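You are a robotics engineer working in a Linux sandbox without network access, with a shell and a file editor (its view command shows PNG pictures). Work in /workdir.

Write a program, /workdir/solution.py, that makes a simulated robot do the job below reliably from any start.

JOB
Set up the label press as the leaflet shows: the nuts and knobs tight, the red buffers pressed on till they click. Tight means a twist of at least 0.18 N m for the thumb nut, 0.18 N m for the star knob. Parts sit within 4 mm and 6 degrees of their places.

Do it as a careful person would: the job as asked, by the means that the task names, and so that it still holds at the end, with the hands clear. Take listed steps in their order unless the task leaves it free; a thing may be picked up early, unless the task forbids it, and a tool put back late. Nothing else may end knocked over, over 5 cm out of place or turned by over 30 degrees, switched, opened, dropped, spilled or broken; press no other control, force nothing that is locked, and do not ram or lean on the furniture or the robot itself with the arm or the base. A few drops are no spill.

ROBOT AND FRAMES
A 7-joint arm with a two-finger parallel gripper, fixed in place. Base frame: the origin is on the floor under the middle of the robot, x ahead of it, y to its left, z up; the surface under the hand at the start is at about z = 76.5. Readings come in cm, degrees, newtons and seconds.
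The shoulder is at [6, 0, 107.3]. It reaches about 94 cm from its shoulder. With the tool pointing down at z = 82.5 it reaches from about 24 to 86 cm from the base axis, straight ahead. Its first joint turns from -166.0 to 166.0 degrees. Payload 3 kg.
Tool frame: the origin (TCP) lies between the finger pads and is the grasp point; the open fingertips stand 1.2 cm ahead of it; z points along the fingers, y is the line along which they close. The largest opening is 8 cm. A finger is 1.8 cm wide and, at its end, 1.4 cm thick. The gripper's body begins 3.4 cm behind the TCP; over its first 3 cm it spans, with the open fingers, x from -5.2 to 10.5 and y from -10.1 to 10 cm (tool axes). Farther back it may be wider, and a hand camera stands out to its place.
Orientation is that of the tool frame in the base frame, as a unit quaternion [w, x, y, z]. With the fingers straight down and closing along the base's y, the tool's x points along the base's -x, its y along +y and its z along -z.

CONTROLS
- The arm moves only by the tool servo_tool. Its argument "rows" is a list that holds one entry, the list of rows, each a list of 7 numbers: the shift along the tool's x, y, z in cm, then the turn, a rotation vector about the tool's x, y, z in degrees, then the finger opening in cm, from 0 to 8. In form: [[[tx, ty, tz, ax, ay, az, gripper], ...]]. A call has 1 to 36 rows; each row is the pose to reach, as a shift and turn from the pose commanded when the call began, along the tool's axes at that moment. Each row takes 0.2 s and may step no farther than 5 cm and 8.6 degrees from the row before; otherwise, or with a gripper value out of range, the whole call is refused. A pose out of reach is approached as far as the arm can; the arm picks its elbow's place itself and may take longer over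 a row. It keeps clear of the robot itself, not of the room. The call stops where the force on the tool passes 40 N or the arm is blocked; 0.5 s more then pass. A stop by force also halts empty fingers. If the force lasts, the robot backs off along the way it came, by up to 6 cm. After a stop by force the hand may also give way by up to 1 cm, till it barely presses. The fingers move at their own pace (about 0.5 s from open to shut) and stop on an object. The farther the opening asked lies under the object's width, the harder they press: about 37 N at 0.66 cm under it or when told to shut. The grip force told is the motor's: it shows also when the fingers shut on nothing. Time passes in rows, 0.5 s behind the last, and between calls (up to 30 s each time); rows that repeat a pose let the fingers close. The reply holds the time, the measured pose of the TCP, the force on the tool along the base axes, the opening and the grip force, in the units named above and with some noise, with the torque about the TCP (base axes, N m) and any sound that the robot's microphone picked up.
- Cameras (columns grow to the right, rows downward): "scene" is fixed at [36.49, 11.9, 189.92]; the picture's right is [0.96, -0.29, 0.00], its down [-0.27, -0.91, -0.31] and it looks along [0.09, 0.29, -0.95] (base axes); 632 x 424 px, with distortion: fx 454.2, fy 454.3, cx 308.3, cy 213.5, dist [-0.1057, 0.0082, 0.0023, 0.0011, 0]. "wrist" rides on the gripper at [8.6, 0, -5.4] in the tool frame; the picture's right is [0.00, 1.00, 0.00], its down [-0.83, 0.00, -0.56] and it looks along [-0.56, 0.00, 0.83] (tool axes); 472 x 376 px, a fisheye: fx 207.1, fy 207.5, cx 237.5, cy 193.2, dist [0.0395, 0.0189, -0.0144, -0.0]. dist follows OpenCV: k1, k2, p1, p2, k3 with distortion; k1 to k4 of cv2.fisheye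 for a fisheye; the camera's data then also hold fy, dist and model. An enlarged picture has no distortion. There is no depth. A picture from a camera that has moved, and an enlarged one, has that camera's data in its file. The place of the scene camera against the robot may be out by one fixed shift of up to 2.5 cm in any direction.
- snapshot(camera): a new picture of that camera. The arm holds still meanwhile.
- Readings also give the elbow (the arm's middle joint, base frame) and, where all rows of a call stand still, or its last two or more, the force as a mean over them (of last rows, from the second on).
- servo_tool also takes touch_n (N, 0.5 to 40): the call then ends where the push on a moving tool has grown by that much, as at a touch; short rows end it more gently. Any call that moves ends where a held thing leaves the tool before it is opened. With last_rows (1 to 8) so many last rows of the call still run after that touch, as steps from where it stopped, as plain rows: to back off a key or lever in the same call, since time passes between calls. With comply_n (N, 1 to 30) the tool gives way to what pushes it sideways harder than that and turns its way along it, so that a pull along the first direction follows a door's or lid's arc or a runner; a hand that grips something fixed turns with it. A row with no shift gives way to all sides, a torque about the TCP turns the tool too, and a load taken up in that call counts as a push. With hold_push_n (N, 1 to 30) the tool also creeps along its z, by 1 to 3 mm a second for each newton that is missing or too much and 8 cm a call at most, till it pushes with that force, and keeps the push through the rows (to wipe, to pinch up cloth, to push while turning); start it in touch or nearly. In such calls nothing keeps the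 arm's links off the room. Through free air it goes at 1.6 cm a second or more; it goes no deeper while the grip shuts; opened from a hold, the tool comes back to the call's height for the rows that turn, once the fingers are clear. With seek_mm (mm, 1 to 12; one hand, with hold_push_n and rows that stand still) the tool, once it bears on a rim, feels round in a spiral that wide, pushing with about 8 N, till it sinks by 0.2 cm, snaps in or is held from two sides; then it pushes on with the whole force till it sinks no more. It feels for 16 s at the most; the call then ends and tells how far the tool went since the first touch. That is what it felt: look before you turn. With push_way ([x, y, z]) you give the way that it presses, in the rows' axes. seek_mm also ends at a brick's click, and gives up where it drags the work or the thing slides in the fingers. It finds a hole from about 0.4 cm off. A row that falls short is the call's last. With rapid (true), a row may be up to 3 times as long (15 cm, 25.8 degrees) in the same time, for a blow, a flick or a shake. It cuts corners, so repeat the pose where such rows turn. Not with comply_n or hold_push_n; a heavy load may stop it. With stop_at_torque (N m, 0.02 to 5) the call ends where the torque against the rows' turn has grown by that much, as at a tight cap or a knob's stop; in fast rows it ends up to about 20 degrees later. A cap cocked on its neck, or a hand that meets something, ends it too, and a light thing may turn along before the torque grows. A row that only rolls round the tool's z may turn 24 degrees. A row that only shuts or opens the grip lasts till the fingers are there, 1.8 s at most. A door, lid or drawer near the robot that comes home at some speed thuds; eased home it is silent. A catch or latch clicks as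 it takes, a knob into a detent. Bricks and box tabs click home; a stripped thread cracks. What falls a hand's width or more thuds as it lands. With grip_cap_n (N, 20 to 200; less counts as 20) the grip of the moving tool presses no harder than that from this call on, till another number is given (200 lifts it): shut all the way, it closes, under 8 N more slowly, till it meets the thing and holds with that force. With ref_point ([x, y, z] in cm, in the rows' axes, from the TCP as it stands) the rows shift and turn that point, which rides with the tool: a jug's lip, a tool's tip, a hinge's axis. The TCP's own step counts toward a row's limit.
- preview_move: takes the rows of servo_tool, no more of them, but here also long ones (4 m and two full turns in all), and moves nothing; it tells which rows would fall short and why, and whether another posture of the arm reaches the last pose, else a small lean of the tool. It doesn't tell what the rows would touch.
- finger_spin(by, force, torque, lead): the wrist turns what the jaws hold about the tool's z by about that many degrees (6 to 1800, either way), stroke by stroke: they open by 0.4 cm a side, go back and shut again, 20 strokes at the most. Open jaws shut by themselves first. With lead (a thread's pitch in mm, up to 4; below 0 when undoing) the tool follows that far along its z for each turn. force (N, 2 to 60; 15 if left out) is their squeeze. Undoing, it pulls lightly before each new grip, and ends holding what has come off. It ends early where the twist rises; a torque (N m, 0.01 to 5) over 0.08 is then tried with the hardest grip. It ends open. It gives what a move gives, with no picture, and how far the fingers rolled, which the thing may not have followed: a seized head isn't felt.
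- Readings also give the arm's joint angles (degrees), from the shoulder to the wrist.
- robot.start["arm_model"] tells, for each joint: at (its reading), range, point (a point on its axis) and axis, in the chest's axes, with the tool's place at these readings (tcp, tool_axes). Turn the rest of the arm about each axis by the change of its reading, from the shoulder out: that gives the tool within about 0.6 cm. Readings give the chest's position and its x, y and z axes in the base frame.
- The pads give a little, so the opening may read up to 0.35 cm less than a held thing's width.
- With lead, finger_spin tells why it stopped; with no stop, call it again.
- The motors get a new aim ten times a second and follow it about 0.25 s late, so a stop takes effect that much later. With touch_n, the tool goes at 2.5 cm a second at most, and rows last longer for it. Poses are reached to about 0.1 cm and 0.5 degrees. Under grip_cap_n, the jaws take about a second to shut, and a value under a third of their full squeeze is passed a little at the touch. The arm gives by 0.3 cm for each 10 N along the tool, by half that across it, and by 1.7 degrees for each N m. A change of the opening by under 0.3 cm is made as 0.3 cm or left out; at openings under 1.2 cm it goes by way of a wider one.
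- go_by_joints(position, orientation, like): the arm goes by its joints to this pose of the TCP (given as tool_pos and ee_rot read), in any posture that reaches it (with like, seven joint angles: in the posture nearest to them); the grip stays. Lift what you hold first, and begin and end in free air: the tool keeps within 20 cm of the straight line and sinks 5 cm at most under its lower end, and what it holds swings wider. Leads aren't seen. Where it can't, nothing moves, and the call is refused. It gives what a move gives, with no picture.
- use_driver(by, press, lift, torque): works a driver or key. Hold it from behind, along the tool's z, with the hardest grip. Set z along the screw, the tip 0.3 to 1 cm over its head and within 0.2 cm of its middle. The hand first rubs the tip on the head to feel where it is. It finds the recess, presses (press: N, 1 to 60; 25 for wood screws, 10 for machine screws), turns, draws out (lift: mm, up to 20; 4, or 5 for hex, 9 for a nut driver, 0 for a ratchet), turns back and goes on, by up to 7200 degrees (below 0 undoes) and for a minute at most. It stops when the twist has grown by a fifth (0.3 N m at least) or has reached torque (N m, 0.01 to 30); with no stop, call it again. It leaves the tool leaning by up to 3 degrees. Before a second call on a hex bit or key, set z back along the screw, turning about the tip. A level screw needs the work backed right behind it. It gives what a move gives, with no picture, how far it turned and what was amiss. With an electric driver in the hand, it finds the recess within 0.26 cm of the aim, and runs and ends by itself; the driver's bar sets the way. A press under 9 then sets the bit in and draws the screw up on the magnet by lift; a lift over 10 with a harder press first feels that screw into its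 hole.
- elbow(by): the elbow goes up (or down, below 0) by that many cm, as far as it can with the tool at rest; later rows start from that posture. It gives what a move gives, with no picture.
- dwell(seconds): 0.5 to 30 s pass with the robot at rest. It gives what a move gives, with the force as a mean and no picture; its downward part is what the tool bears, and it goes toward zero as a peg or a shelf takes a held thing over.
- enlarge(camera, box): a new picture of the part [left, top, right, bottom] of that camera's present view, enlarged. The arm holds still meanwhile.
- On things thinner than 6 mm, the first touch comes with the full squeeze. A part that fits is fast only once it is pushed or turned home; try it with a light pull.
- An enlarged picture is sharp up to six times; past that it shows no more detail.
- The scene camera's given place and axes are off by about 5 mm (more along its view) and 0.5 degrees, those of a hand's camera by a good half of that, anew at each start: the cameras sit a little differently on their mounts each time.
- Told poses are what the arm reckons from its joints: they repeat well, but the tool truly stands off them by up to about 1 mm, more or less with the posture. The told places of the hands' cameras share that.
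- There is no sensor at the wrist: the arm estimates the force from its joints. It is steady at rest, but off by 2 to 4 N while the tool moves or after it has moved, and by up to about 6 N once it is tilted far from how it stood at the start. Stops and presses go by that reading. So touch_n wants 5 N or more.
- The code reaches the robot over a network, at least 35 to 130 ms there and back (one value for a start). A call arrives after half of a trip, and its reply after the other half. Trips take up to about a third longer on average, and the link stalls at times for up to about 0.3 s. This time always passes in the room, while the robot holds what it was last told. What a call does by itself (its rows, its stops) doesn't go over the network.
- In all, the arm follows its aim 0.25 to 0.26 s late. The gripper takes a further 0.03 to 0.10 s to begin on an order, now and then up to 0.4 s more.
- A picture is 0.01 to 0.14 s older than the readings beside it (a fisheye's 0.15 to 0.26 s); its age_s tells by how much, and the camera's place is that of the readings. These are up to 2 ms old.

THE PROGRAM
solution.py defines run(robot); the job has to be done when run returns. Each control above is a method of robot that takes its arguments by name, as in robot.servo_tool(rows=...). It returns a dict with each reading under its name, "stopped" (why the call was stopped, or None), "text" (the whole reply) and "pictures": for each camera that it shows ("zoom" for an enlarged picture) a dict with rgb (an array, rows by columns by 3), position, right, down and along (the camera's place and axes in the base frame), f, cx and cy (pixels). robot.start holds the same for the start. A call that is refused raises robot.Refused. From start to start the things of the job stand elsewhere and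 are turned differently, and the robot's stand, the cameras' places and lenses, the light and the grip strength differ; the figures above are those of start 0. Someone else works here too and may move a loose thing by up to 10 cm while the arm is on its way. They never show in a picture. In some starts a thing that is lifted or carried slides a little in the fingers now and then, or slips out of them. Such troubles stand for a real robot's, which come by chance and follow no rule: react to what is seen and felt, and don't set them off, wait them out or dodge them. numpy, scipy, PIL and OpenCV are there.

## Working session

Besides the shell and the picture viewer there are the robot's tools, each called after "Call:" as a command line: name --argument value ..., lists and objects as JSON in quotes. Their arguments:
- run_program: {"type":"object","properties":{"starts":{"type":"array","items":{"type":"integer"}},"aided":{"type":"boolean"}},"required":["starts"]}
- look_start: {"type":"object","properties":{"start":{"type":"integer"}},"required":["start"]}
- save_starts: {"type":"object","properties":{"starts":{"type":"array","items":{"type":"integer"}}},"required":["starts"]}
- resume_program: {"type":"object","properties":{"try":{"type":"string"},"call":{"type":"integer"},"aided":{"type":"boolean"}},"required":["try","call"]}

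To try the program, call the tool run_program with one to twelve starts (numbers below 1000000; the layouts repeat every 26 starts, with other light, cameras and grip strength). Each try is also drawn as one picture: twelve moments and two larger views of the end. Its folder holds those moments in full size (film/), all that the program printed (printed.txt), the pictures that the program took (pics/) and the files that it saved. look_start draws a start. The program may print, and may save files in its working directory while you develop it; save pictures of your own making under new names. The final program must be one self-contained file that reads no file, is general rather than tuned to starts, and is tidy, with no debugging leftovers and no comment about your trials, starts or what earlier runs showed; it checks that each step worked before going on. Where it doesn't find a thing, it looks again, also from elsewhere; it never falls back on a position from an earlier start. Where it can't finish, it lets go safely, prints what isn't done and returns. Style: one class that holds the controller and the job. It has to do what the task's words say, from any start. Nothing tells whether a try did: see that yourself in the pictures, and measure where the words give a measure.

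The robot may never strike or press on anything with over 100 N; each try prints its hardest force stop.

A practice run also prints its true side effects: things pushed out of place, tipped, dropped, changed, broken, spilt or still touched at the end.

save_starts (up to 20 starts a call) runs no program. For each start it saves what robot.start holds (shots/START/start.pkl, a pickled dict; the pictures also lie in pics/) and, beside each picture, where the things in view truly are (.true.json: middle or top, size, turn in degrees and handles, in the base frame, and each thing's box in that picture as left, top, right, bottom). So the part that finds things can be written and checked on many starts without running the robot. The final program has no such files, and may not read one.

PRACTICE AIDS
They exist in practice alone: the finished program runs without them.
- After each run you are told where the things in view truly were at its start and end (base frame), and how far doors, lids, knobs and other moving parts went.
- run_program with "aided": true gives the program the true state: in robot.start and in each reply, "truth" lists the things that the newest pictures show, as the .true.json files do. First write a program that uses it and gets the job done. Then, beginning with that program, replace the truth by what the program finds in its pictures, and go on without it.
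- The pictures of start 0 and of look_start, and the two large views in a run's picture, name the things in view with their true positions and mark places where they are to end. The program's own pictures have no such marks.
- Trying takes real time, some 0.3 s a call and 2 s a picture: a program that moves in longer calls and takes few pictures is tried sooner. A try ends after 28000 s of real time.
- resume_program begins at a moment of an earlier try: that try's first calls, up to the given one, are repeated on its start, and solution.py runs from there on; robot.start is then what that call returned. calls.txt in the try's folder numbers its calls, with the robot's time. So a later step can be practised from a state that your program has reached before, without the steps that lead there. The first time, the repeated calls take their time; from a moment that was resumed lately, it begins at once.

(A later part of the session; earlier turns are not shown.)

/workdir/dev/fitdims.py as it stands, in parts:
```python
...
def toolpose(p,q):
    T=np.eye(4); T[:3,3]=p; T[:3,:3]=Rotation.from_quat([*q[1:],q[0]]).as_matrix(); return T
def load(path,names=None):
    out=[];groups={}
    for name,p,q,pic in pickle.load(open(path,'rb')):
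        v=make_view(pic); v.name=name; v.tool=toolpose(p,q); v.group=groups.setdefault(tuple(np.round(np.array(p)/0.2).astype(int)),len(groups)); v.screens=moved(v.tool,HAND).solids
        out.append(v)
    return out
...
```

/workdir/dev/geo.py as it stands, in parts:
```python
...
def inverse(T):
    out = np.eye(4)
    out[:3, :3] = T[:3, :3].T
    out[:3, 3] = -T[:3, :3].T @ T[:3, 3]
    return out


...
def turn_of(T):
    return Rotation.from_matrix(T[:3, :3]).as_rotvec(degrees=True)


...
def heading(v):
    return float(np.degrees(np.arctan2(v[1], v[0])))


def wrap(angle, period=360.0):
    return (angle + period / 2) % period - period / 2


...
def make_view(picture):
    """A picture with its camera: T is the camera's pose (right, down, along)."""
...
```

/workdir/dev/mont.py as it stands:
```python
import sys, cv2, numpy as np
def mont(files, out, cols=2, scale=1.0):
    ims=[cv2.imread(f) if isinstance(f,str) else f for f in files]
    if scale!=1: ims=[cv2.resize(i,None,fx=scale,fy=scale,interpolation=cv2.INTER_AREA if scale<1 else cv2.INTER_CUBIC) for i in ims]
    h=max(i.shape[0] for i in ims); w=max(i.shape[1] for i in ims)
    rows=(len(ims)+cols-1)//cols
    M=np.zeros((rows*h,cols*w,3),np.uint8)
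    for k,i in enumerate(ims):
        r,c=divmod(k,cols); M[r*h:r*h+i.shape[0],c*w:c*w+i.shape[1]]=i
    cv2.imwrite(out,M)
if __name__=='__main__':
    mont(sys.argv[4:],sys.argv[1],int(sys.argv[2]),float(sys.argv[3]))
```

Call:
run_program --starts '[2]'

```text
start 2: the program ran to its end; ended at 57 s after 53 calls; force stops 0; side effects: none; picture: runs/008_start2/film.png
truly, at the start (base frame, cm): bearing block middle [85.7, 27.3, 76.0], turned 41.0 degrees; bearing strap middle [69.9, -9.1, 75.0], turned 164.0 degrees; guide peg middle [81.0, 10.1, 77.2], turned -122.0 degrees; bearing block middle [70.5, 35.2, 76.0], turned -136.0 degrees; bearing strap middle [57.1, 17.6, 75.0], turned -113.0 degrees; guide peg middle [65.6, 39.4, 77.2], turned 69.0 degrees; hinge arm middle [17.7, 47.3, 76.4], turned 24.0 degrees; label platen middle [68.5, 18.3, 75.3], turned -40.0 degrees; label screen middle [27.9, 72.4, 75.3], turned 23.0 degrees; screen clamp middle [1.5, 60.4, 75.0], turned -79.0 degrees; label squeegee middle [76.2, -1.5, 77.2], turned -137.0 degrees; sealed ink pot middle [87.3, 11.6, 76.6], turned -170.0 degrees; thumb nut middle [48.9, 10.4, 75.2], turned 70.0 degrees; rubber buffer middle [53.7, 12.1, 75.4], turned -114.0 degrees; thumb nut middle [67.5, -1.6, 75.2], turned -52.0 degrees; rubber buffer middle [43.5, 7.1, 75.4], turned 23.0 degrees
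truly, at the end (base frame, cm): bearing block middle [85.7, 27.3, 76.0], turned 41.0 degrees; bearing strap middle [69.9, -9.1, 75.0], turned 164.0 degrees; guide peg middle [81.0, 10.1, 77.2], turned -122.0 degrees; bearing block middle [70.5, 35.2, 76.0], turned -136.0 degrees; bearing strap middle [57.1, 17.6, 75.0], turned -113.0 degrees; guide peg middle [65.6, 39.4, 77.2], turned 69.0 degrees; hinge arm middle [17.7, 47.3, 76.4], turned 24.0 degrees; label platen middle [68.5, 18.3, 75.3], turned -40.0 degrees; label screen middle [27.9, 72.4, 75.3], turned 23.0 degrees; screen clamp middle [1.5, 60.4, 75.0], turned -79.0 degrees; label squeegee middle [76.2, -1.5, 77.2], turned -137.0 degrees; sealed ink pot middle [87.3, 11.6, 76.6], turned -170.0 degrees; thumb nut middle [48.9, 10.4, 75.2], turned 70.0 degrees; rubber buffer middle [53.7, 12.1, 75.4], turned -114.0 degrees; thumb nut middle [67.5, -1.6, 75.2], turned -52.0 degrees; rubber buffer middle [43.5, 7.1, 75.4], turned 23.0 degrees
11.8, 17.6, 125.7, -4.8, 43.1, 7.8]
z+.3 44.0 [ 0.03  0.   -1.77] [-0.   -0.    0.11] [2.3, 0.7, -1.4] [-0.09, 0.11, 0.23] [32.0, 12.2, 17.6, 125.8, -5.0, 42.7, 7.9]
z+.3 44.8 [ 0.04  0.   -2.12] [-0.   -0.    0.11] [2.5, -0.2, -1.2] [0.02, 0.24, 0.19] [32.0, 12.5, 17.5, 125.8, -5.2, 42.3, 8.1]
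z+.3 45.6 [ 0.05  0.01 -2.36] [-0.   -0.    0.11] [2.8, 0.5, -0.8] [-0.12, 0.27, 0.09] [32.0, 12.8, 17.5, 125.9, -5.3, 41.9, 8.2]
z-.6 slow 47.4 [ 0.02  0.   -1.81] [-0.   -0.    0.11] [1.9, -0.2, -1.7] [0.0, 0.16, -0.12] [31.9, 12.2, 17.6, 125.8, -5.0, 42.6, 8.0]
z-.6 slow 49.2 [ 0.01 -0.01 -1.18] [-0.   -0.    0.11] [1.9, -0.8, -1.3] [0.01, 0.19, -0.11] [31.9, 11.5, 17.7, 125.6, -4.6, 43.4, 7.7]
z-.6 slow 51.0 [ 0.01  0.   -0.56] [-0.   -0.    0.11] [2.3, 0.1, -0.4] [-0.12, 0.21, 0.01] [31.8, 10.8, 17.8, 125.5, -4.3, 44.2, 7.5]
z-.6 slow 52.8 [ 0.   -0.03 -0.02] [-0.   -0.    0.11] [2.1, -1.4, -0.4] [0.03, 0.15, -0.09] [31.7, 10.3, 17.9, 125.3, -4.1, 44.9, 7.3]
z+1 touch 53.8 [ 0.02 -0.01 -1.02] [-0.   -0.    0.11] [1.6, -1.5, 0.9] [0.07, 0.16, 0.14] [31.8, 11.3, 17.8, 125.6, -4.6, 43.7, 7.7]
z+1 touch 54.8 [ 0.03 -0.01 -2.01] [-0.   -0.    0.11] [1.9, -0.2, 0.9] [-0.04, 0.26, 0.23] [31.9, 12.4, 17.6, 125.9, -5.1, 42.4, 8.0]
z+1 touch 55.8 [ 0.04 -0.01 -3.01] [-0.   -0.    0.11] [2.6, 0.3, 0.6] [-0.21, 0.24, 0.25] [32.0, 13.5, 17.4, 126.1, -5.7, 41.1, 8.4]
z+1 touch 56.8 [ 0.03  0.   -4.01] [-0.   -0.    0.11] [2.9, -0.7, 0.4] [-0.04, 0.27, 0.16] [32.2, 14.6, 17.2, 126.3, -6.3, 39.8, 8.8]
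snap 56.8 [ 0.03  0.   -4.01] [-0.   -0.    0.11] [2.9, -0.7, 0.4] [-0.04, 0.27, 0.16] [32.2, 14.6, 17.2, 126.3, -6.3, 39.8, 8.8]
snap 56.8 [ 0.03  0.   -4.01] [-0.   -0.    0.11] [2.9, -0.7, 0.4] [-0.04, 0.27, 0.16] [32.2, 14.6, 17.2, 126.3, -6.3, 39.8, 8.8]
snap 56.8 [ 0.03  0.   -4.01] [-0.   -0.    0.11] [2.9, -0.7, 0.4] [-0.04, 0.27, 0.16] [32.2, 14.6, 17.2, 126.3, -6.3, 39.8, 8.8]
dict_keys(['stopped', 'text', 'taken', 'pictures']) dict_keys(['stopped', 'text', 'time', 'tool_pos', 'ee_rot', 'force', 'torque', 'width', 'grip_force', 'joint angles', 'elbow', "joints allow a turn about the tool's z of", 'chest position', 'chest axes', 'pictures', 'taken'])
{'stopped': None, 'text': 'would fall short: row 2 (row 2: the arm is stretched; short by 44.7 cm and 0.0 degrees; no clear posture reaches the last pose from here)', 'would fall short': 'row 2 (row 2: the arm is stretched; short by 44.7 cm and 0.0 degrees; no clear posture reaches the last pose from here)', 'pictures': {}}
```

```bash
cd /workdir && cat runs/008_start2/printed.txt
```

```text
move 9 t 2.4 err [-0.07  0.02 -0.01] [-0.26  0.02 -0.03] None F [0.8, 1.2, -1.3] [31.8, 10.3, 17.9, 125.2, -4.1, 45.1, 7.3] [] real 2.7
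dwell 3.5 [ 0.01 -0.02  0.02] [-0.   -0.    0.11] [0.7, 1.2, -1.4] [-0.15, 0.02, -0.09] [31.8, 10.3, 17.8, 125.3, -4.0, 45.0, 7.3]
dwell 4.6 [ 0.01 -0.02  0.02] [-0.   -0.    0.11] [0.7, 1.3, -1.4] [-0.17, 0.01, -0.08] [31.8, 10.3, 17.8, 125.3, -4.0, 45.0, 7.3]
dwell 5.7 [ 0.01 -0.02  0.02] [-0.   -0.    0.11] [0.8, 1.3, -1.4] [-0.18, 0.04, -0.12] [31.8, 10.3, 17.8, 125.2, -4.0, 45.0, 7.3]
dwell 6.8 [ 0.01 -0.02  0.02] [-0.   -0.    0.11] [0.7, 1.2, -1.6] [-0.15, 0.03, -0.1] [31.8, 10.3, 17.8, 125.3, -4.0, 45.0, 7.3]
dwell3 10.4 [ 0.01 -0.02  0.02] [-0.   -0.    0.11] [0.9, 1.4, -1.5] [-0.18, 0.04, -0.1] [31.8, 10.3, 17.8, 125.3, -4.0, 45.0, 7.3]
dwell3 13.9 [ 0.01 -0.02  0.02] [-0.   -0.    0.11] [0.5, 1.3, -1.4] [-0.16, 0.02, -0.1] [31.8, 10.3, 17.8, 125.3, -4.0, 45.0, 7.3]
dwell3 17.5 [ 0.01 -0.02  0.02] [-0.   -0.    0.11] [0.7, 1.3, -1.3] [-0.14, 0.04, -0.09] [31.8, 10.3, 17.8, 125.3, -4.0, 45.0, 7.3]
zero 18.4 [ 0.01 -0.02  0.02] [-0.   -0.    0.11] [0.5, 1.3, -1.3] [-0.17, 0.02, -0.1] [31.8, 10.3, 17.8, 125.2, -4.0, 45.0, 7.3]
zero 19.2 [ 0.01 -0.02  0.02] [-0.   -0.    0.11] [0.4, 1.6, -1.3] [-0.18, 0.0, -0.07] [31.8, 10.3, 17.8, 125.2, -4.0, 45.0, 7.3]
zero 20.0 [ 0.01 -0.02  0.02] [-0.   -0.    0.11] [0.8, 1.2, -1.5] [-0.16, 0.03, -0.09] [31.8, 10.3, 17.8, 125.2, -4.0, 45.0, 7.3]
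zero 20.8 [ 0.01 -0.02  0.02] [-0.   -0.    0.11] [0.7, 1.4, -1.5] [-0.18, 0.01, -0.07] [31.8, 10.3, 17.8, 125.3, -4.0, 45.0, 7.3]
zero 21.6 [ 0.01 -0.02  0.02] [-0.   -0.    0.11] [0.6, 1.4, -1.6] [-0.19, 0.01, -0.08] [31.8, 10.3, 17.8, 125.3, -4.0, 45.0, 7.3]
zero5 23.2 [ 0.01 -0.02  0.02] [-0.   -0.    0.11] [0.6, 1.5, -1.3] [-0.18, 0.04, -0.1] [31.8, 10.3, 17.8, 125.3, -4.0, 45.0, 7.3]
zero5 24.8 [ 0.01 -0.02  0.02] [-0.   -0.    0.11] [0.7, 1.4, -1.4] [-0.18, 0.02, -0.1] [31.8, 10.3, 17.8, 125.3, -4.0, 45.0, 7.3]
zero5 26.4 [ 0.01 -0.02  0.02] [-0.   -0.    0.11] [0.6, 1.4, -1.6] [-0.17, 0.03, -0.1] [31.8, 10.3, 17.8, 125.3, -4.0, 45.0, 7.3]
x+.02 27.2 [ 0.02 -0.02  0.02] [-0.   -0.    0.11] [0.6, 1.5, -1.5] [-0.2, 0.02, -0.1] [31.8, 10.3, 17.8, 125.3, -4.0, 45.0, 7.3]
x+.02 28.0 [ 0.01 -0.02  0.02] [-0.   -0.    0.11] [0.5, 1.4, -1.2] [-0.19, 0.01, -0.08] [31.8, 10.3, 17.8, 125.2, -4.0, 45.0, 7.3]
x+.02 28.8 [ 0.01 -0.02  0.02] [-0.   -0.    0.11] [0.8, 1.3, -1.4] [-0.17, 0.03, -0.09] [31.8, 10.3, 17.8, 125.3, -4.0, 45.0, 7.3]
x+.02 29.6 [ 0.01 -0.02  0.02] [-0.   -0.    0.11] [0.9, 1.3, -1.5] [-0.16, 0.05, -0.07] [31.8, 10.3, 17.8, 125.3, -4.0, 45.0, 7.3]
x+.02 30.4 [-0.02 -0.11  0.03] [-0.   -0.    0.11] [1.2, 1.7, -0.9] [-0.16, 0.13, 0.03] [31.7, 10.1, 17.8, 125.5, -4.0, 44.9, 7.2]
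x+.02 31.2 [-0.02 -0.1   0.02] [-0.   -0.    0.11] [1.4, 1.7, -1.0] [-0.14, 0.17, 0.0] [31.7, 10.1, 17.8, 125.4, -4.0, 44.9, 7.2]
x+.02 32.0 [-0.02 -0.1   0.03] [-0.   -0.    0.11] [1.3, 1.7, -1.0] [-0.16, 0.16, 0.0] [31.7, 10.1, 17.8, 125.4, -4.0, 44.9, 7.2]
x+.02 32.8 [-0.02 -0.11  0.03] [-0.   -0.    0.11] [1.4, 1.8, -1.0] [-0.19, 0.17, 0.01] [31.7, 10.1, 17.8, 125.4, -4.0, 44.9, 7.2]
x-.02 33.6 [-0.02 -0.1   0.03] [-0.   -0.    0.11] [1.4, 1.8, -1.1] [-0.17, 0.17, 0.02] [31.7, 10.1, 17.8, 125.4, -4.0, 44.9, 7.2]
x-.02 34.4 [-0.02 -0.1   0.03] [-0.   -0.    0.11] [1.4, 1.7, -1.1] [-0.19, 0.16, 0.01] [31.7, 10.1, 17.8, 125.4, -4.0, 44.9, 7.2]
x-.02 35.2 [-0.02 -0.1   0.03] [-0.   -0.    0.11] [1.3, 1.7, -0.8] [-0.16, 0.17, 0.0] [31.7, 10.1, 17.8, 125.4, -4.0, 44.9, 7.2]
x-.02 36.0 [-0.02 -0.11  0.02] [-0.   -0.    0.11] [1.3, 1.7, -1.0] [-0.16, 0.14, 0.0] [31.7, 10.1, 17.8, 125.4, -4.0, 44.9, 7.2]
x-.02 36.8 [ 0.   -0.07  0.02] [-0.   -0.    0.11] [1.2, 1.3, -1.1] [-0.11, 0.14, 0.06] [31.8, 10.2, 17.8, 125.3, -4.0, 45.0, 7.3]
x-.02 37.6 [ 0.02 -0.07  0.03] [-0.   -0.    0.11] [1.1, 1.6, -1.0] [-0.15, 0.12, 0.04] [31.8, 10.2, 17.8, 125.3, -4.0, 45.0, 7.3]
x-.02 38.4 [ 0.02 -0.07  0.03] [-0.   -0.    0.11] [1.4, 1.4, -1.3] [-0.13, 0.14, 0.08] [31.8, 10.2, 17.8, 125.3, -4.0, 45.0, 7.3]
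x-.02 39.2 [ 0.02 -0.07  0.03] [-0.   -0.    0.11] [1.2, 1.5, -1.2] [-0.14, 0.12, 0.07] [31.8, 10.2, 17.8, 125.3, -4.0, 45.0, 7.3]
z+.3 40.0 [ 0.03 -0.08 -0.29] [-0.   -0.    0.11] [1.8, 1.4, -1.7] [-0.23, 0.18, 0.16] [31.8, 10.5, 17.8, 125.4, -4.1, 44.6, 7.4]
z+.3 40.8 [ 0.04  0.   -0.61] [-0.   -0.    0.11] [2.4, 1.0, -1.6] [-0.2, 0.27, 0.17] [31.8, 11.0, 17.8, 125.4, -4.4, 44.2, 7.5]
z+.3 41.6 [ 0.06 -0.01 -0.87] [-0.   -0.    0.11] [1.9, 1.5, -1.6] [-0.27, 0.24, 0.25] [31.9, 11.2, 17.7, 125.5, -4.5, 43.9, 7.6]
z+.3 42.4 [ 0.05  0.01 -1.17] [-0.   -0.    0.11] [2.3, 1.4, -1.4] [-0.21, 0.2, 0.26] [31.9, 11.5, 17.7, 125.6, -4.6, 43.5, 7.7]
z+.3 43.2 [ 0.05  0.   -1.47] [-0.   -0.    0.11] [1.5, 0.8, -1.8] [-0.19, 0.1, 0.18] [31.9, 11.8, 17.6, 125.7, -4.8, 43.1, 7.8]
z+.3 44.0 [ 0.03  0.   -1.77] [-0.   -0.    0.11] [2.3, 0.7, -1.4] [-0.09, 0.11, 0.23] [32.0, 12.2, 17.6, 125.8, -5.0, 42.7, 7.9]
z+.3 44.8 [ 0.04  0.   -2.12] [-0.   -0.    0.11] [2.5, -0.2, -1.2] [0.02, 0.24, 0.19] [32.0, 12.5, 17.5, 125.8, -5.2, 42.3, 8.1]
z+.3 45.6 [ 0.05  0.01 -2.36] [-0.   -0.    0.11] [2.8, 0.5, -0.8] [-0.12, 0.27, 0.09] [32.0, 12.8, 17.5, 125.9, -5.3, 41.9, 8.2]
z-.6 slow 47.4 [ 0.02  0.   -1.81] [-0.   -0.    0.11] [1.9, -0.2, -1.7] [0.0, 0.16, -0.12] [31.9, 12.2, 17.6, 125.8, -5.0, 42.6, 8.0]
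z-.6 slow 49.2 [ 0.01 -0.01 -1.18] [-0.   -0.    0.11] [1.9, -0.8, -1.3] [0.01, 0.19, -0.11] [31.9, 11.5, 17.7, 125.6, -4.6, 43.4, 7.7]
z-.6 slow 51.0 [ 0.01  0.   -0.56] [-0.   -0.    0.11] [2.3, 0.1, -0.4] [-0.12, 0.21, 0.01] [31.8, 10.8, 17.8, 125.5, -4.3, 44.2, 7.5]
z-.6 slow 52.8 [ 0.   -0.03 -0.02] [-0.   -0.    0.11] [2.1, -1.4, -0.4] [0.03, 0.15, -0.09] [31.7, 10.3, 17.9, 125.3, -4.1, 44.9, 7.3]
z+1 touch 53.8 [ 0.02 -0.01 -1.02] [-0.   -0.    0.11] [1.6, -1.5, 0.9] [0.07, 0.16, 0.14] [31.8, 11.3, 17.8, 125.6, -4.6, 43.7, 7.7]
z+1 touch 54.8 [ 0.03 -0.01 -2.01] [-0.   -0.    0.11] [1.9, -0.2, 0.9] [-0.04, 0.26, 0.23] [31.9, 12.4, 17.6, 125.9, -5.1, 42.4, 8.0]
z+1 touch 55.8 [ 0.04 -0.01 -3.01] [-0.   -0.    0.11] [2.6, 0.3, 0.6] [-0.21, 0.24, 0.25] [32.0, 13.5, 17.4, 126.1, -5.7, 41.1, 8.4]
z+1 touch 56.8 [ 0.03  0.   -4.01] [-0.   -0.    0.11] [2.9, -0.7, 0.4] [-0.04, 0.27, 0.16] [32.2, 14.6, 17.2, 126.3, -6.3, 39.8, 8.8]
snap 56.8 [ 0.03  0.   -4.01] [-0.   -0.    0.11] [2.9, -0.7, 0.4] [-0.04, 0.27, 0.16] [32.2, 14.6, 17.2, 126.3, -6.3, 39.8, 8.8]
snap 56.8 [ 0.03  0.   -4.01] [-0.   -0.    0.11] [2.9, -0.7, 0.4] [-0.04, 0.27, 0.16] [32.2, 14.6, 17.2, 126.3, -6.3, 39.8, 8.8]
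snap 56.8 [ 0.03  0.   -4.01] [-0.   -0.    0.11] [2.9, -0.7, 0.4] [-0.04, 0.27, 0.16] [32.2, 14.6, 17.2, 126.3, -6.3, 39.8, 8.8]
dict_keys(['stopped', 'text', 'taken', 'pictures']) dict_keys(['stopped', 'text', 'time', 'tool_pos', 'ee_rot', 'force', 'torque', 'width', 'grip_force', 'joint angles', 'elbow', "joints allow a turn about the tool's z of", 'chest position', 'chest axes', 'pictures', 'taken'])
{'stopped': None, 'text': 'would fall short: row 2 (row 2: the arm is stretched; short by 44.7 cm and 0.0 degrees; no clear posture reaches the last pose from here)', 'would fall short': 'row 2 (row 2: the arm is stretched; short by 44.7 cm and 0.0 degrees; no clear posture reaches the last pose from here)', 'pictures': {}}
```

```bash
cd /workdir && python3 dev/mont.py dev/m1.png 4 0.8 shots/{0,1,2,3,4,5,6,7,8,9,10,11,12,13,14,15}/pics/000_wrist.png; python3 dev/mont.py dev/m2.png 2 1 shots/{13,14,15}/pics/000_scene.png; python3 - <<'EOF'
import json
for s in (13,14,15):
    t=json.load(open(f'shots/{s}/pics/000_scene.true.json'))['things']
    print(s,[(x['name'].split()[-1],x['centre'][:2],x['yaw'],x['tilt']) for x in t])
EOF
```

```text
13 [('block', [49.6, 57.0], 46.0, 0), ('strap', [64.3, 4.0], 87.0, 0), ('peg', [67.5, 38.1], -116.0, 0), ('block', [47.0, 12.6], -150.0, 0), ('strap', [33.6, 19.2], 172.0, 0), ('peg', [53.7, 5.0], -115.0, 0), ('arm', [8.0, 61.1], -45.0, 0), ('platen', [59.5, 28.5], -41.0, 0), ('screen', [17.2, 79.3], -15.0, 0), ('clamp', [2.8, 55.1], 124.0, 0), ('squeegee', [74.2, 43.4], -149.0, 0), ('pot', [49.5, 19.0], -77.0, 0), ('nut', [56.3, -2.6], -171.0, 0), ('buffer', [70.6, 35.8], -47.0, 0), ('nut', [61.1, 45.4], -154.0, 0), ('buffer', [52.8, 24.0], 134.0, 0)]
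14 [('block', [40.8, 13.0], -139.0, 0), ('strap', [70.9, -11.1], 91.0, 0), ('peg', [48.2, 13.0], -170.0, 0), ('block', [81.3, 29.1], -178.0, 0), ('strap', [76.2, 4.2], -37.0, 0), ('peg', [86.2, 16.8], 24.0, 0), ('arm', [9.2, 58.7], -41.0, 0), ('platen', [61.8, -1.8], 32.0, 0), ('screen', [35.9, 76.2], 61.0, 0), ('clamp', [12.6, 43.9], -52.0, 0), ('squeegee', [65.4, 17.8], 56.0, 0), ('pot', [67.7, 8.9], -153.0, 0), ('nut', [59.5, 50.5], 29.0, 0), ('buffer', [57.1, 20.6], -148.0, 0), ('nut', [60.7, 10.7], -8.0, 0), ('buffer', [76.1, 12.9], -35.0, 0)]
15 [('block', [82.4, 14.7], -49.0, 0), ('strap', [56.1, 19.3], 158.0, 0), ('peg', [62.6, 42.1], -89.0, 0), ('block', [57.9, -5.2], -120.0, 0), ('strap', [65.0, 5.2], 61.0, 0), ('peg', [68.0, 39.1], -126.0, 0), ('arm', [11.9, 59.5], -53.0, 0), ('platen', [63.2, 26.2], -44.0, 0), ('screen', [28.4, 78.6], -148.0, 0), ('clamp', [4.1, 52.6], -62.0, 0), ('squeegee', [84.1, 38.5], -43.0, 0), ('pot', [60.3, 13.4], -74.0, 0), ('nut', [46.4, 14.3], -101.0, 0), ('buffer', [52.7, 0.5], 97.0, 0), ('nut', [72.9, 11.5], 93.0, 0), ('buffer', [49.3, 4.5], -6.0, 0)]
```

View /workdir/dev/m1.png

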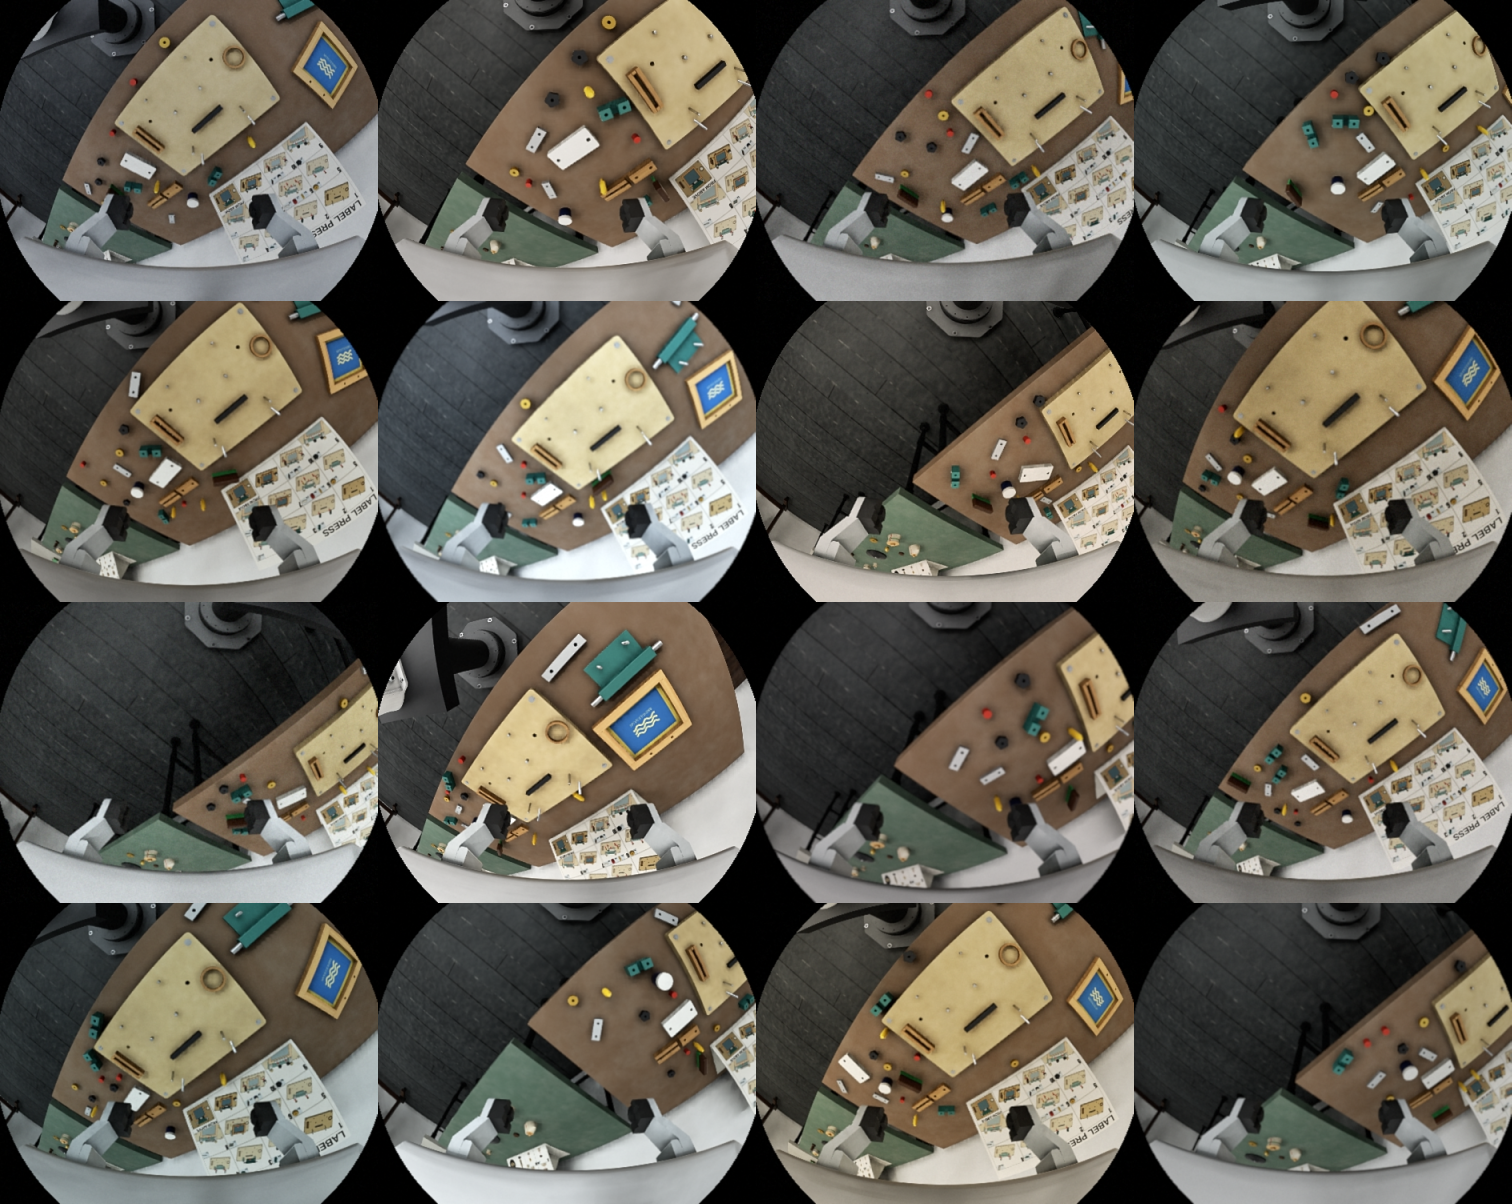

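View /workdir/dev/m2.png

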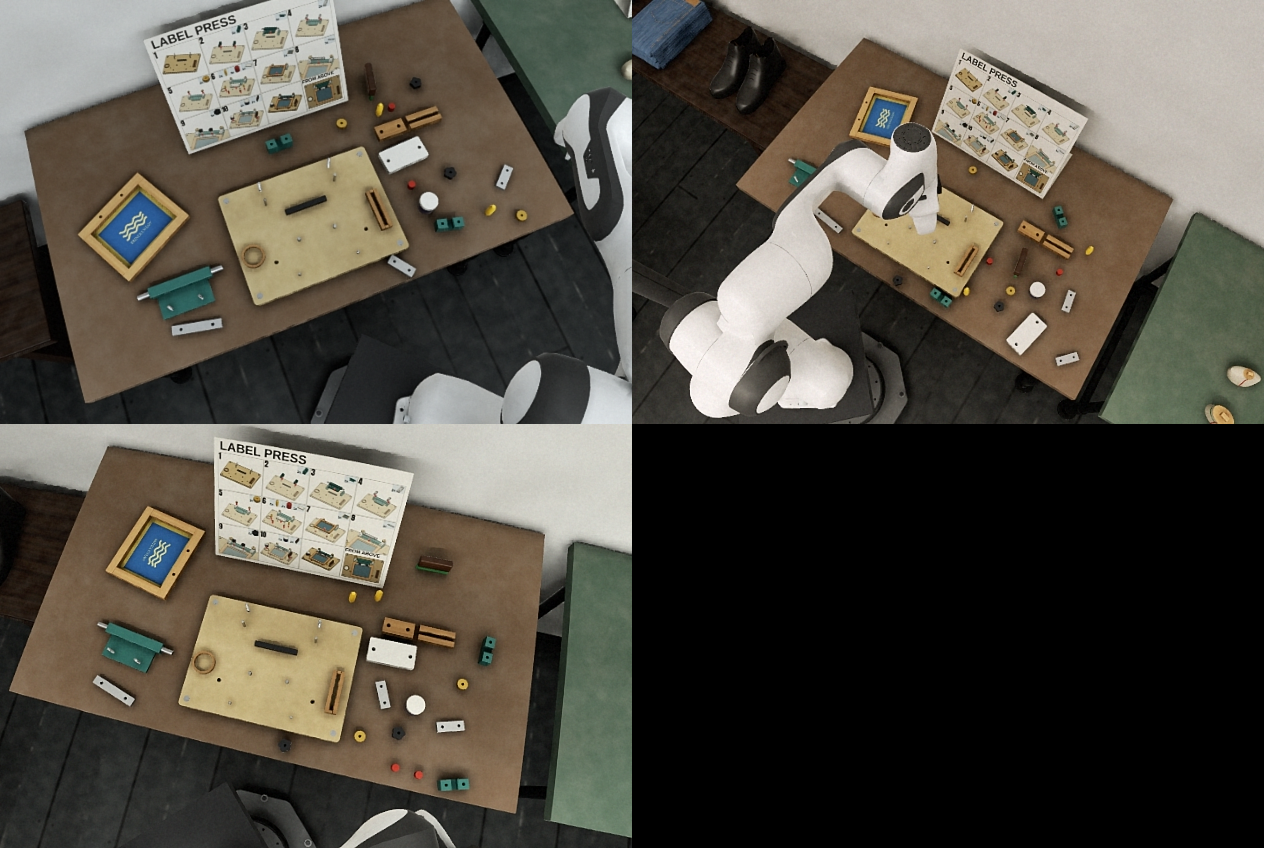

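```bash
cd /workdir && export OMP_NUM_THREADS=1 OPENBLAS_NUM_THREADS=1 && python3 - <<'EOF'
import sys; sys.path.insert(0,'dev')
from geo import *
import pickle, json
from fitdims import toolpose
M=[]
for s in range(16):
    d=pickle.load(open(f'shots/{s}/start.pkl','rb'))
    v=make_view(d['pictures']['wrist']); M.append(inverse(toolpose(d['tool_pos'],d['ee_rot']))@v.T)
    rgb=cv2.GaussianBlur(v.rgb,(0,0),1).astype(float)+4
    palm=np.median(rgb[345:372,150:320].reshape(-1,3),0)
    w=rgb/palm*palm[1]; a=np.log(w[...,0]/w[...,1]); b=np.log(w[...,2]/w[...,1])
    mb=(b<-0.2)&(b>-0.6)&(a>0.02)&(a<0.16)&(w[...,1]>110)
    mt=(b<-0.08)&(b>-0.35)&(a>0.14)&(a<0.36)&(w[...,1]<130)&(w[...,1]>50)
    f=lambda m:(np.median(a[m]).round(3),np.median(b[m]).round(3),np.median(w[...,1][m]).round(0),m.sum())
    t=json.load(open(f'shots/{s}/pics/000_scene.true.json'))['things']
    far=[]
    for x in t:
        c=np.array(x['centre'])
        if 'screen'==x['name'].split()[-1]: c[:2]+=7.5*np.array([-np.sin(np.radians(x['yaw'])),np.cos(np.radians(x['yaw']))])
        r=np.hypot(c[0]-6,c[1])
        if r>78.5: far.append((x['name'].split()[-1],round(float(r),1),round(wrap(x['yaw']-heading(c-[6,0,0]),180))))
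    print(s,'palm',palm,'board',*f(mb),'table',*f(mt),far, d['pictures']['wrist']['f'],d['pictures']['wrist']['dist'])
print(np.mean(M,0).round(4), np.std(M,0).round(4))
print(turn_of(np.mean(M,0)))
EOF
```

```text
0 palm [149. 153. 159.] board 0.086 -0.251 162.0 21021 table 0.191 -0.204 81.0 37216 [('strap', 88.3, 65), ('screen', 83.5, -8), ('pot', 79.9, -16)] 207.1 [ 0.0395  0.0189 -0.0144 -0.    ]
1 palm [182. 178. 174.] board 0.079 -0.269 179.0 18060 table 0.194 -0.223 95.0 36990 [('block', 81.3, 24)] 207.1 [ 0.0395  0.0189 -0.0144 -0.    ]
2 palm [153. 153. 153.] board 0.093 -0.288 164.0 18368 table 0.198 -0.226 83.0 31095 [('block', 84.2, 22), ('screen', 81.5, -54), ('pot', 82.1, 2)] 207.1 [ 0.0395  0.0189 -0.0144 -0.    ]
3 palm [160. 165. 164.] board 0.093 -0.274 173.0 16230 table 0.192 -0.222 90.0 29744 [('strap', 80.5, 51), ('screen', 85.0, -10), ('buffer', 81.9, -16)] 207.1 [ 0.0395  0.0189 -0.0144 -0.    ]
4 palm [111. 109. 104.] board 0.086 -0.275 163.0 22158 table 0.195 -0.208 78.0 35419 [('block', 82.0, -85), ('screen', 82.8, 46)] 207.1 [ 0.0395  0.0189 -0.0144 -0.    ]
5 palm [150. 158. 164.] board 0.092 -0.236 221.0 20186 table 0.189 -0.193 111.0 25907 [('peg', 79.3, 9), ('block', 87.3, 4), ('strap', 84.0, 57), ('screen', 84.0, 64), ('pot', 88.2, -20)] 207.1 [ 0.0395  0.0189 -0.0144 -0.    ]
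6 palm [194. 187. 178.] board 0.085 -0.266 182.0 9353 table 0.199 -0.241 99.0 22011 [('strap', 79.5, -49), ('block', 88.8, -71), ('screen', 79.6, 71), ('nut', 82.8, -40)] 207.1 [ 0.0395  0.0189 -0.0144 -0.    ]
7 palm [135. 130. 121.] board 0.101 -0.298 151.0 27813 table 0.198 -0.23 72.0 35668 [('peg', 79.3, 66), ('screen', 81.3, 76), ('squeegee', 78.7, 41)] 207.1 [ 0.0395  0.0189 -0.0144 -0.    ]
8 palm [193. 199. 200.] board 0.1 -0.287 179.0 7083 table 0.204 -0.228 97.0 16340 [('block', 79.1, -14), ('pot', 88.6, -82), ('buffer', 81.6, -22)] 207.1 [ 0.0395  0.0189 -0.0144 -0.    ]
9 palm [175. 174. 171.] board 0.091 -0.277 200.0 16758 table 0.202 -0.216 99.0 45824 [('screen', 79.1, 61)] 207.1 [ 0.0395  0.0189 -0.0144 -0.    ]
10 palm [133. 131. 130.] board 0.107 -0.289 176.0 6617 table 0.205 -0.215 90.0 33785 [('screen', 87.8, 65), ('squeegee', 78.6, -11)] 207.1 [ 0.0395  0.0189 -0.0144 -0.    ]
11 palm [114. 111. 107.] board 0.086 -0.279 169.0 18310 table 0.19 -0.213 85.0 29731 [('screen', 85.0, -17), ('pot', 85.1, -83)] 207.1 [ 0.0395  0.0189 -0.0144 -0.    ]
12 palm [133. 142. 143.] board 0.112 -0.299 163.0 22510 table 0.195 -0.223 78.0 37632 [('screen', 89.1, 90), ('pot', 89.3, -48)] 207.1 [ 0.0395  0.0189 -0.0144 -0.    ]
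13 palm [202. 207. 209.] board 0.119 -0.32 170.0 5624 table 0.199 -0.23 92.0 30582 [('screen', 87.5, 84), ('squeegee', 80.8, -1)] 207.1 [ 0.0395  0.0189 -0.0144 -0.    ]
14 palm [129. 122. 108.] board 0.058 -0.236 177.0 21544 table 0.188 -0.207 91.0 37121 [('block', 80.7, -19), ('peg', 81.9, 12), ('screen', 83.2, -13)] 207.1 [ 0.0395  0.0189 -0.0144 -0.    ]
15 palm [160. 161. 161.] board 0.091 -0.288 157.0 7041 table 0.2 -0.233 83.0 22440 [('squeegee', 87.1, -69)] 207.1 [ 0.0395  0.0189 -0.0144 -0.    ]
[[-2.0000e-04 -8.2710e-01 -5.6200e-01  8.6476e+00]
 [ 1.0000e+00 -3.0000e-04  0.0000e+00  2.8300e-02]
 [-2.0000e-04 -5.6200e-01  8.2710e-01 -5.3695e+00]
 [ 0.0000e+00  0.0000e+00  0.0000e+00  1.0000e+00]] [[0.0012 0.0005 0.0008 0.0726]
 [0.     0.0008 0.0012 0.0588]
 [0.0008 0.0008 0.0005 0.019 ]
 [0.     0.     0.     0.    ]]
[-26.79279215 -26.78140129  87.09074856]
```

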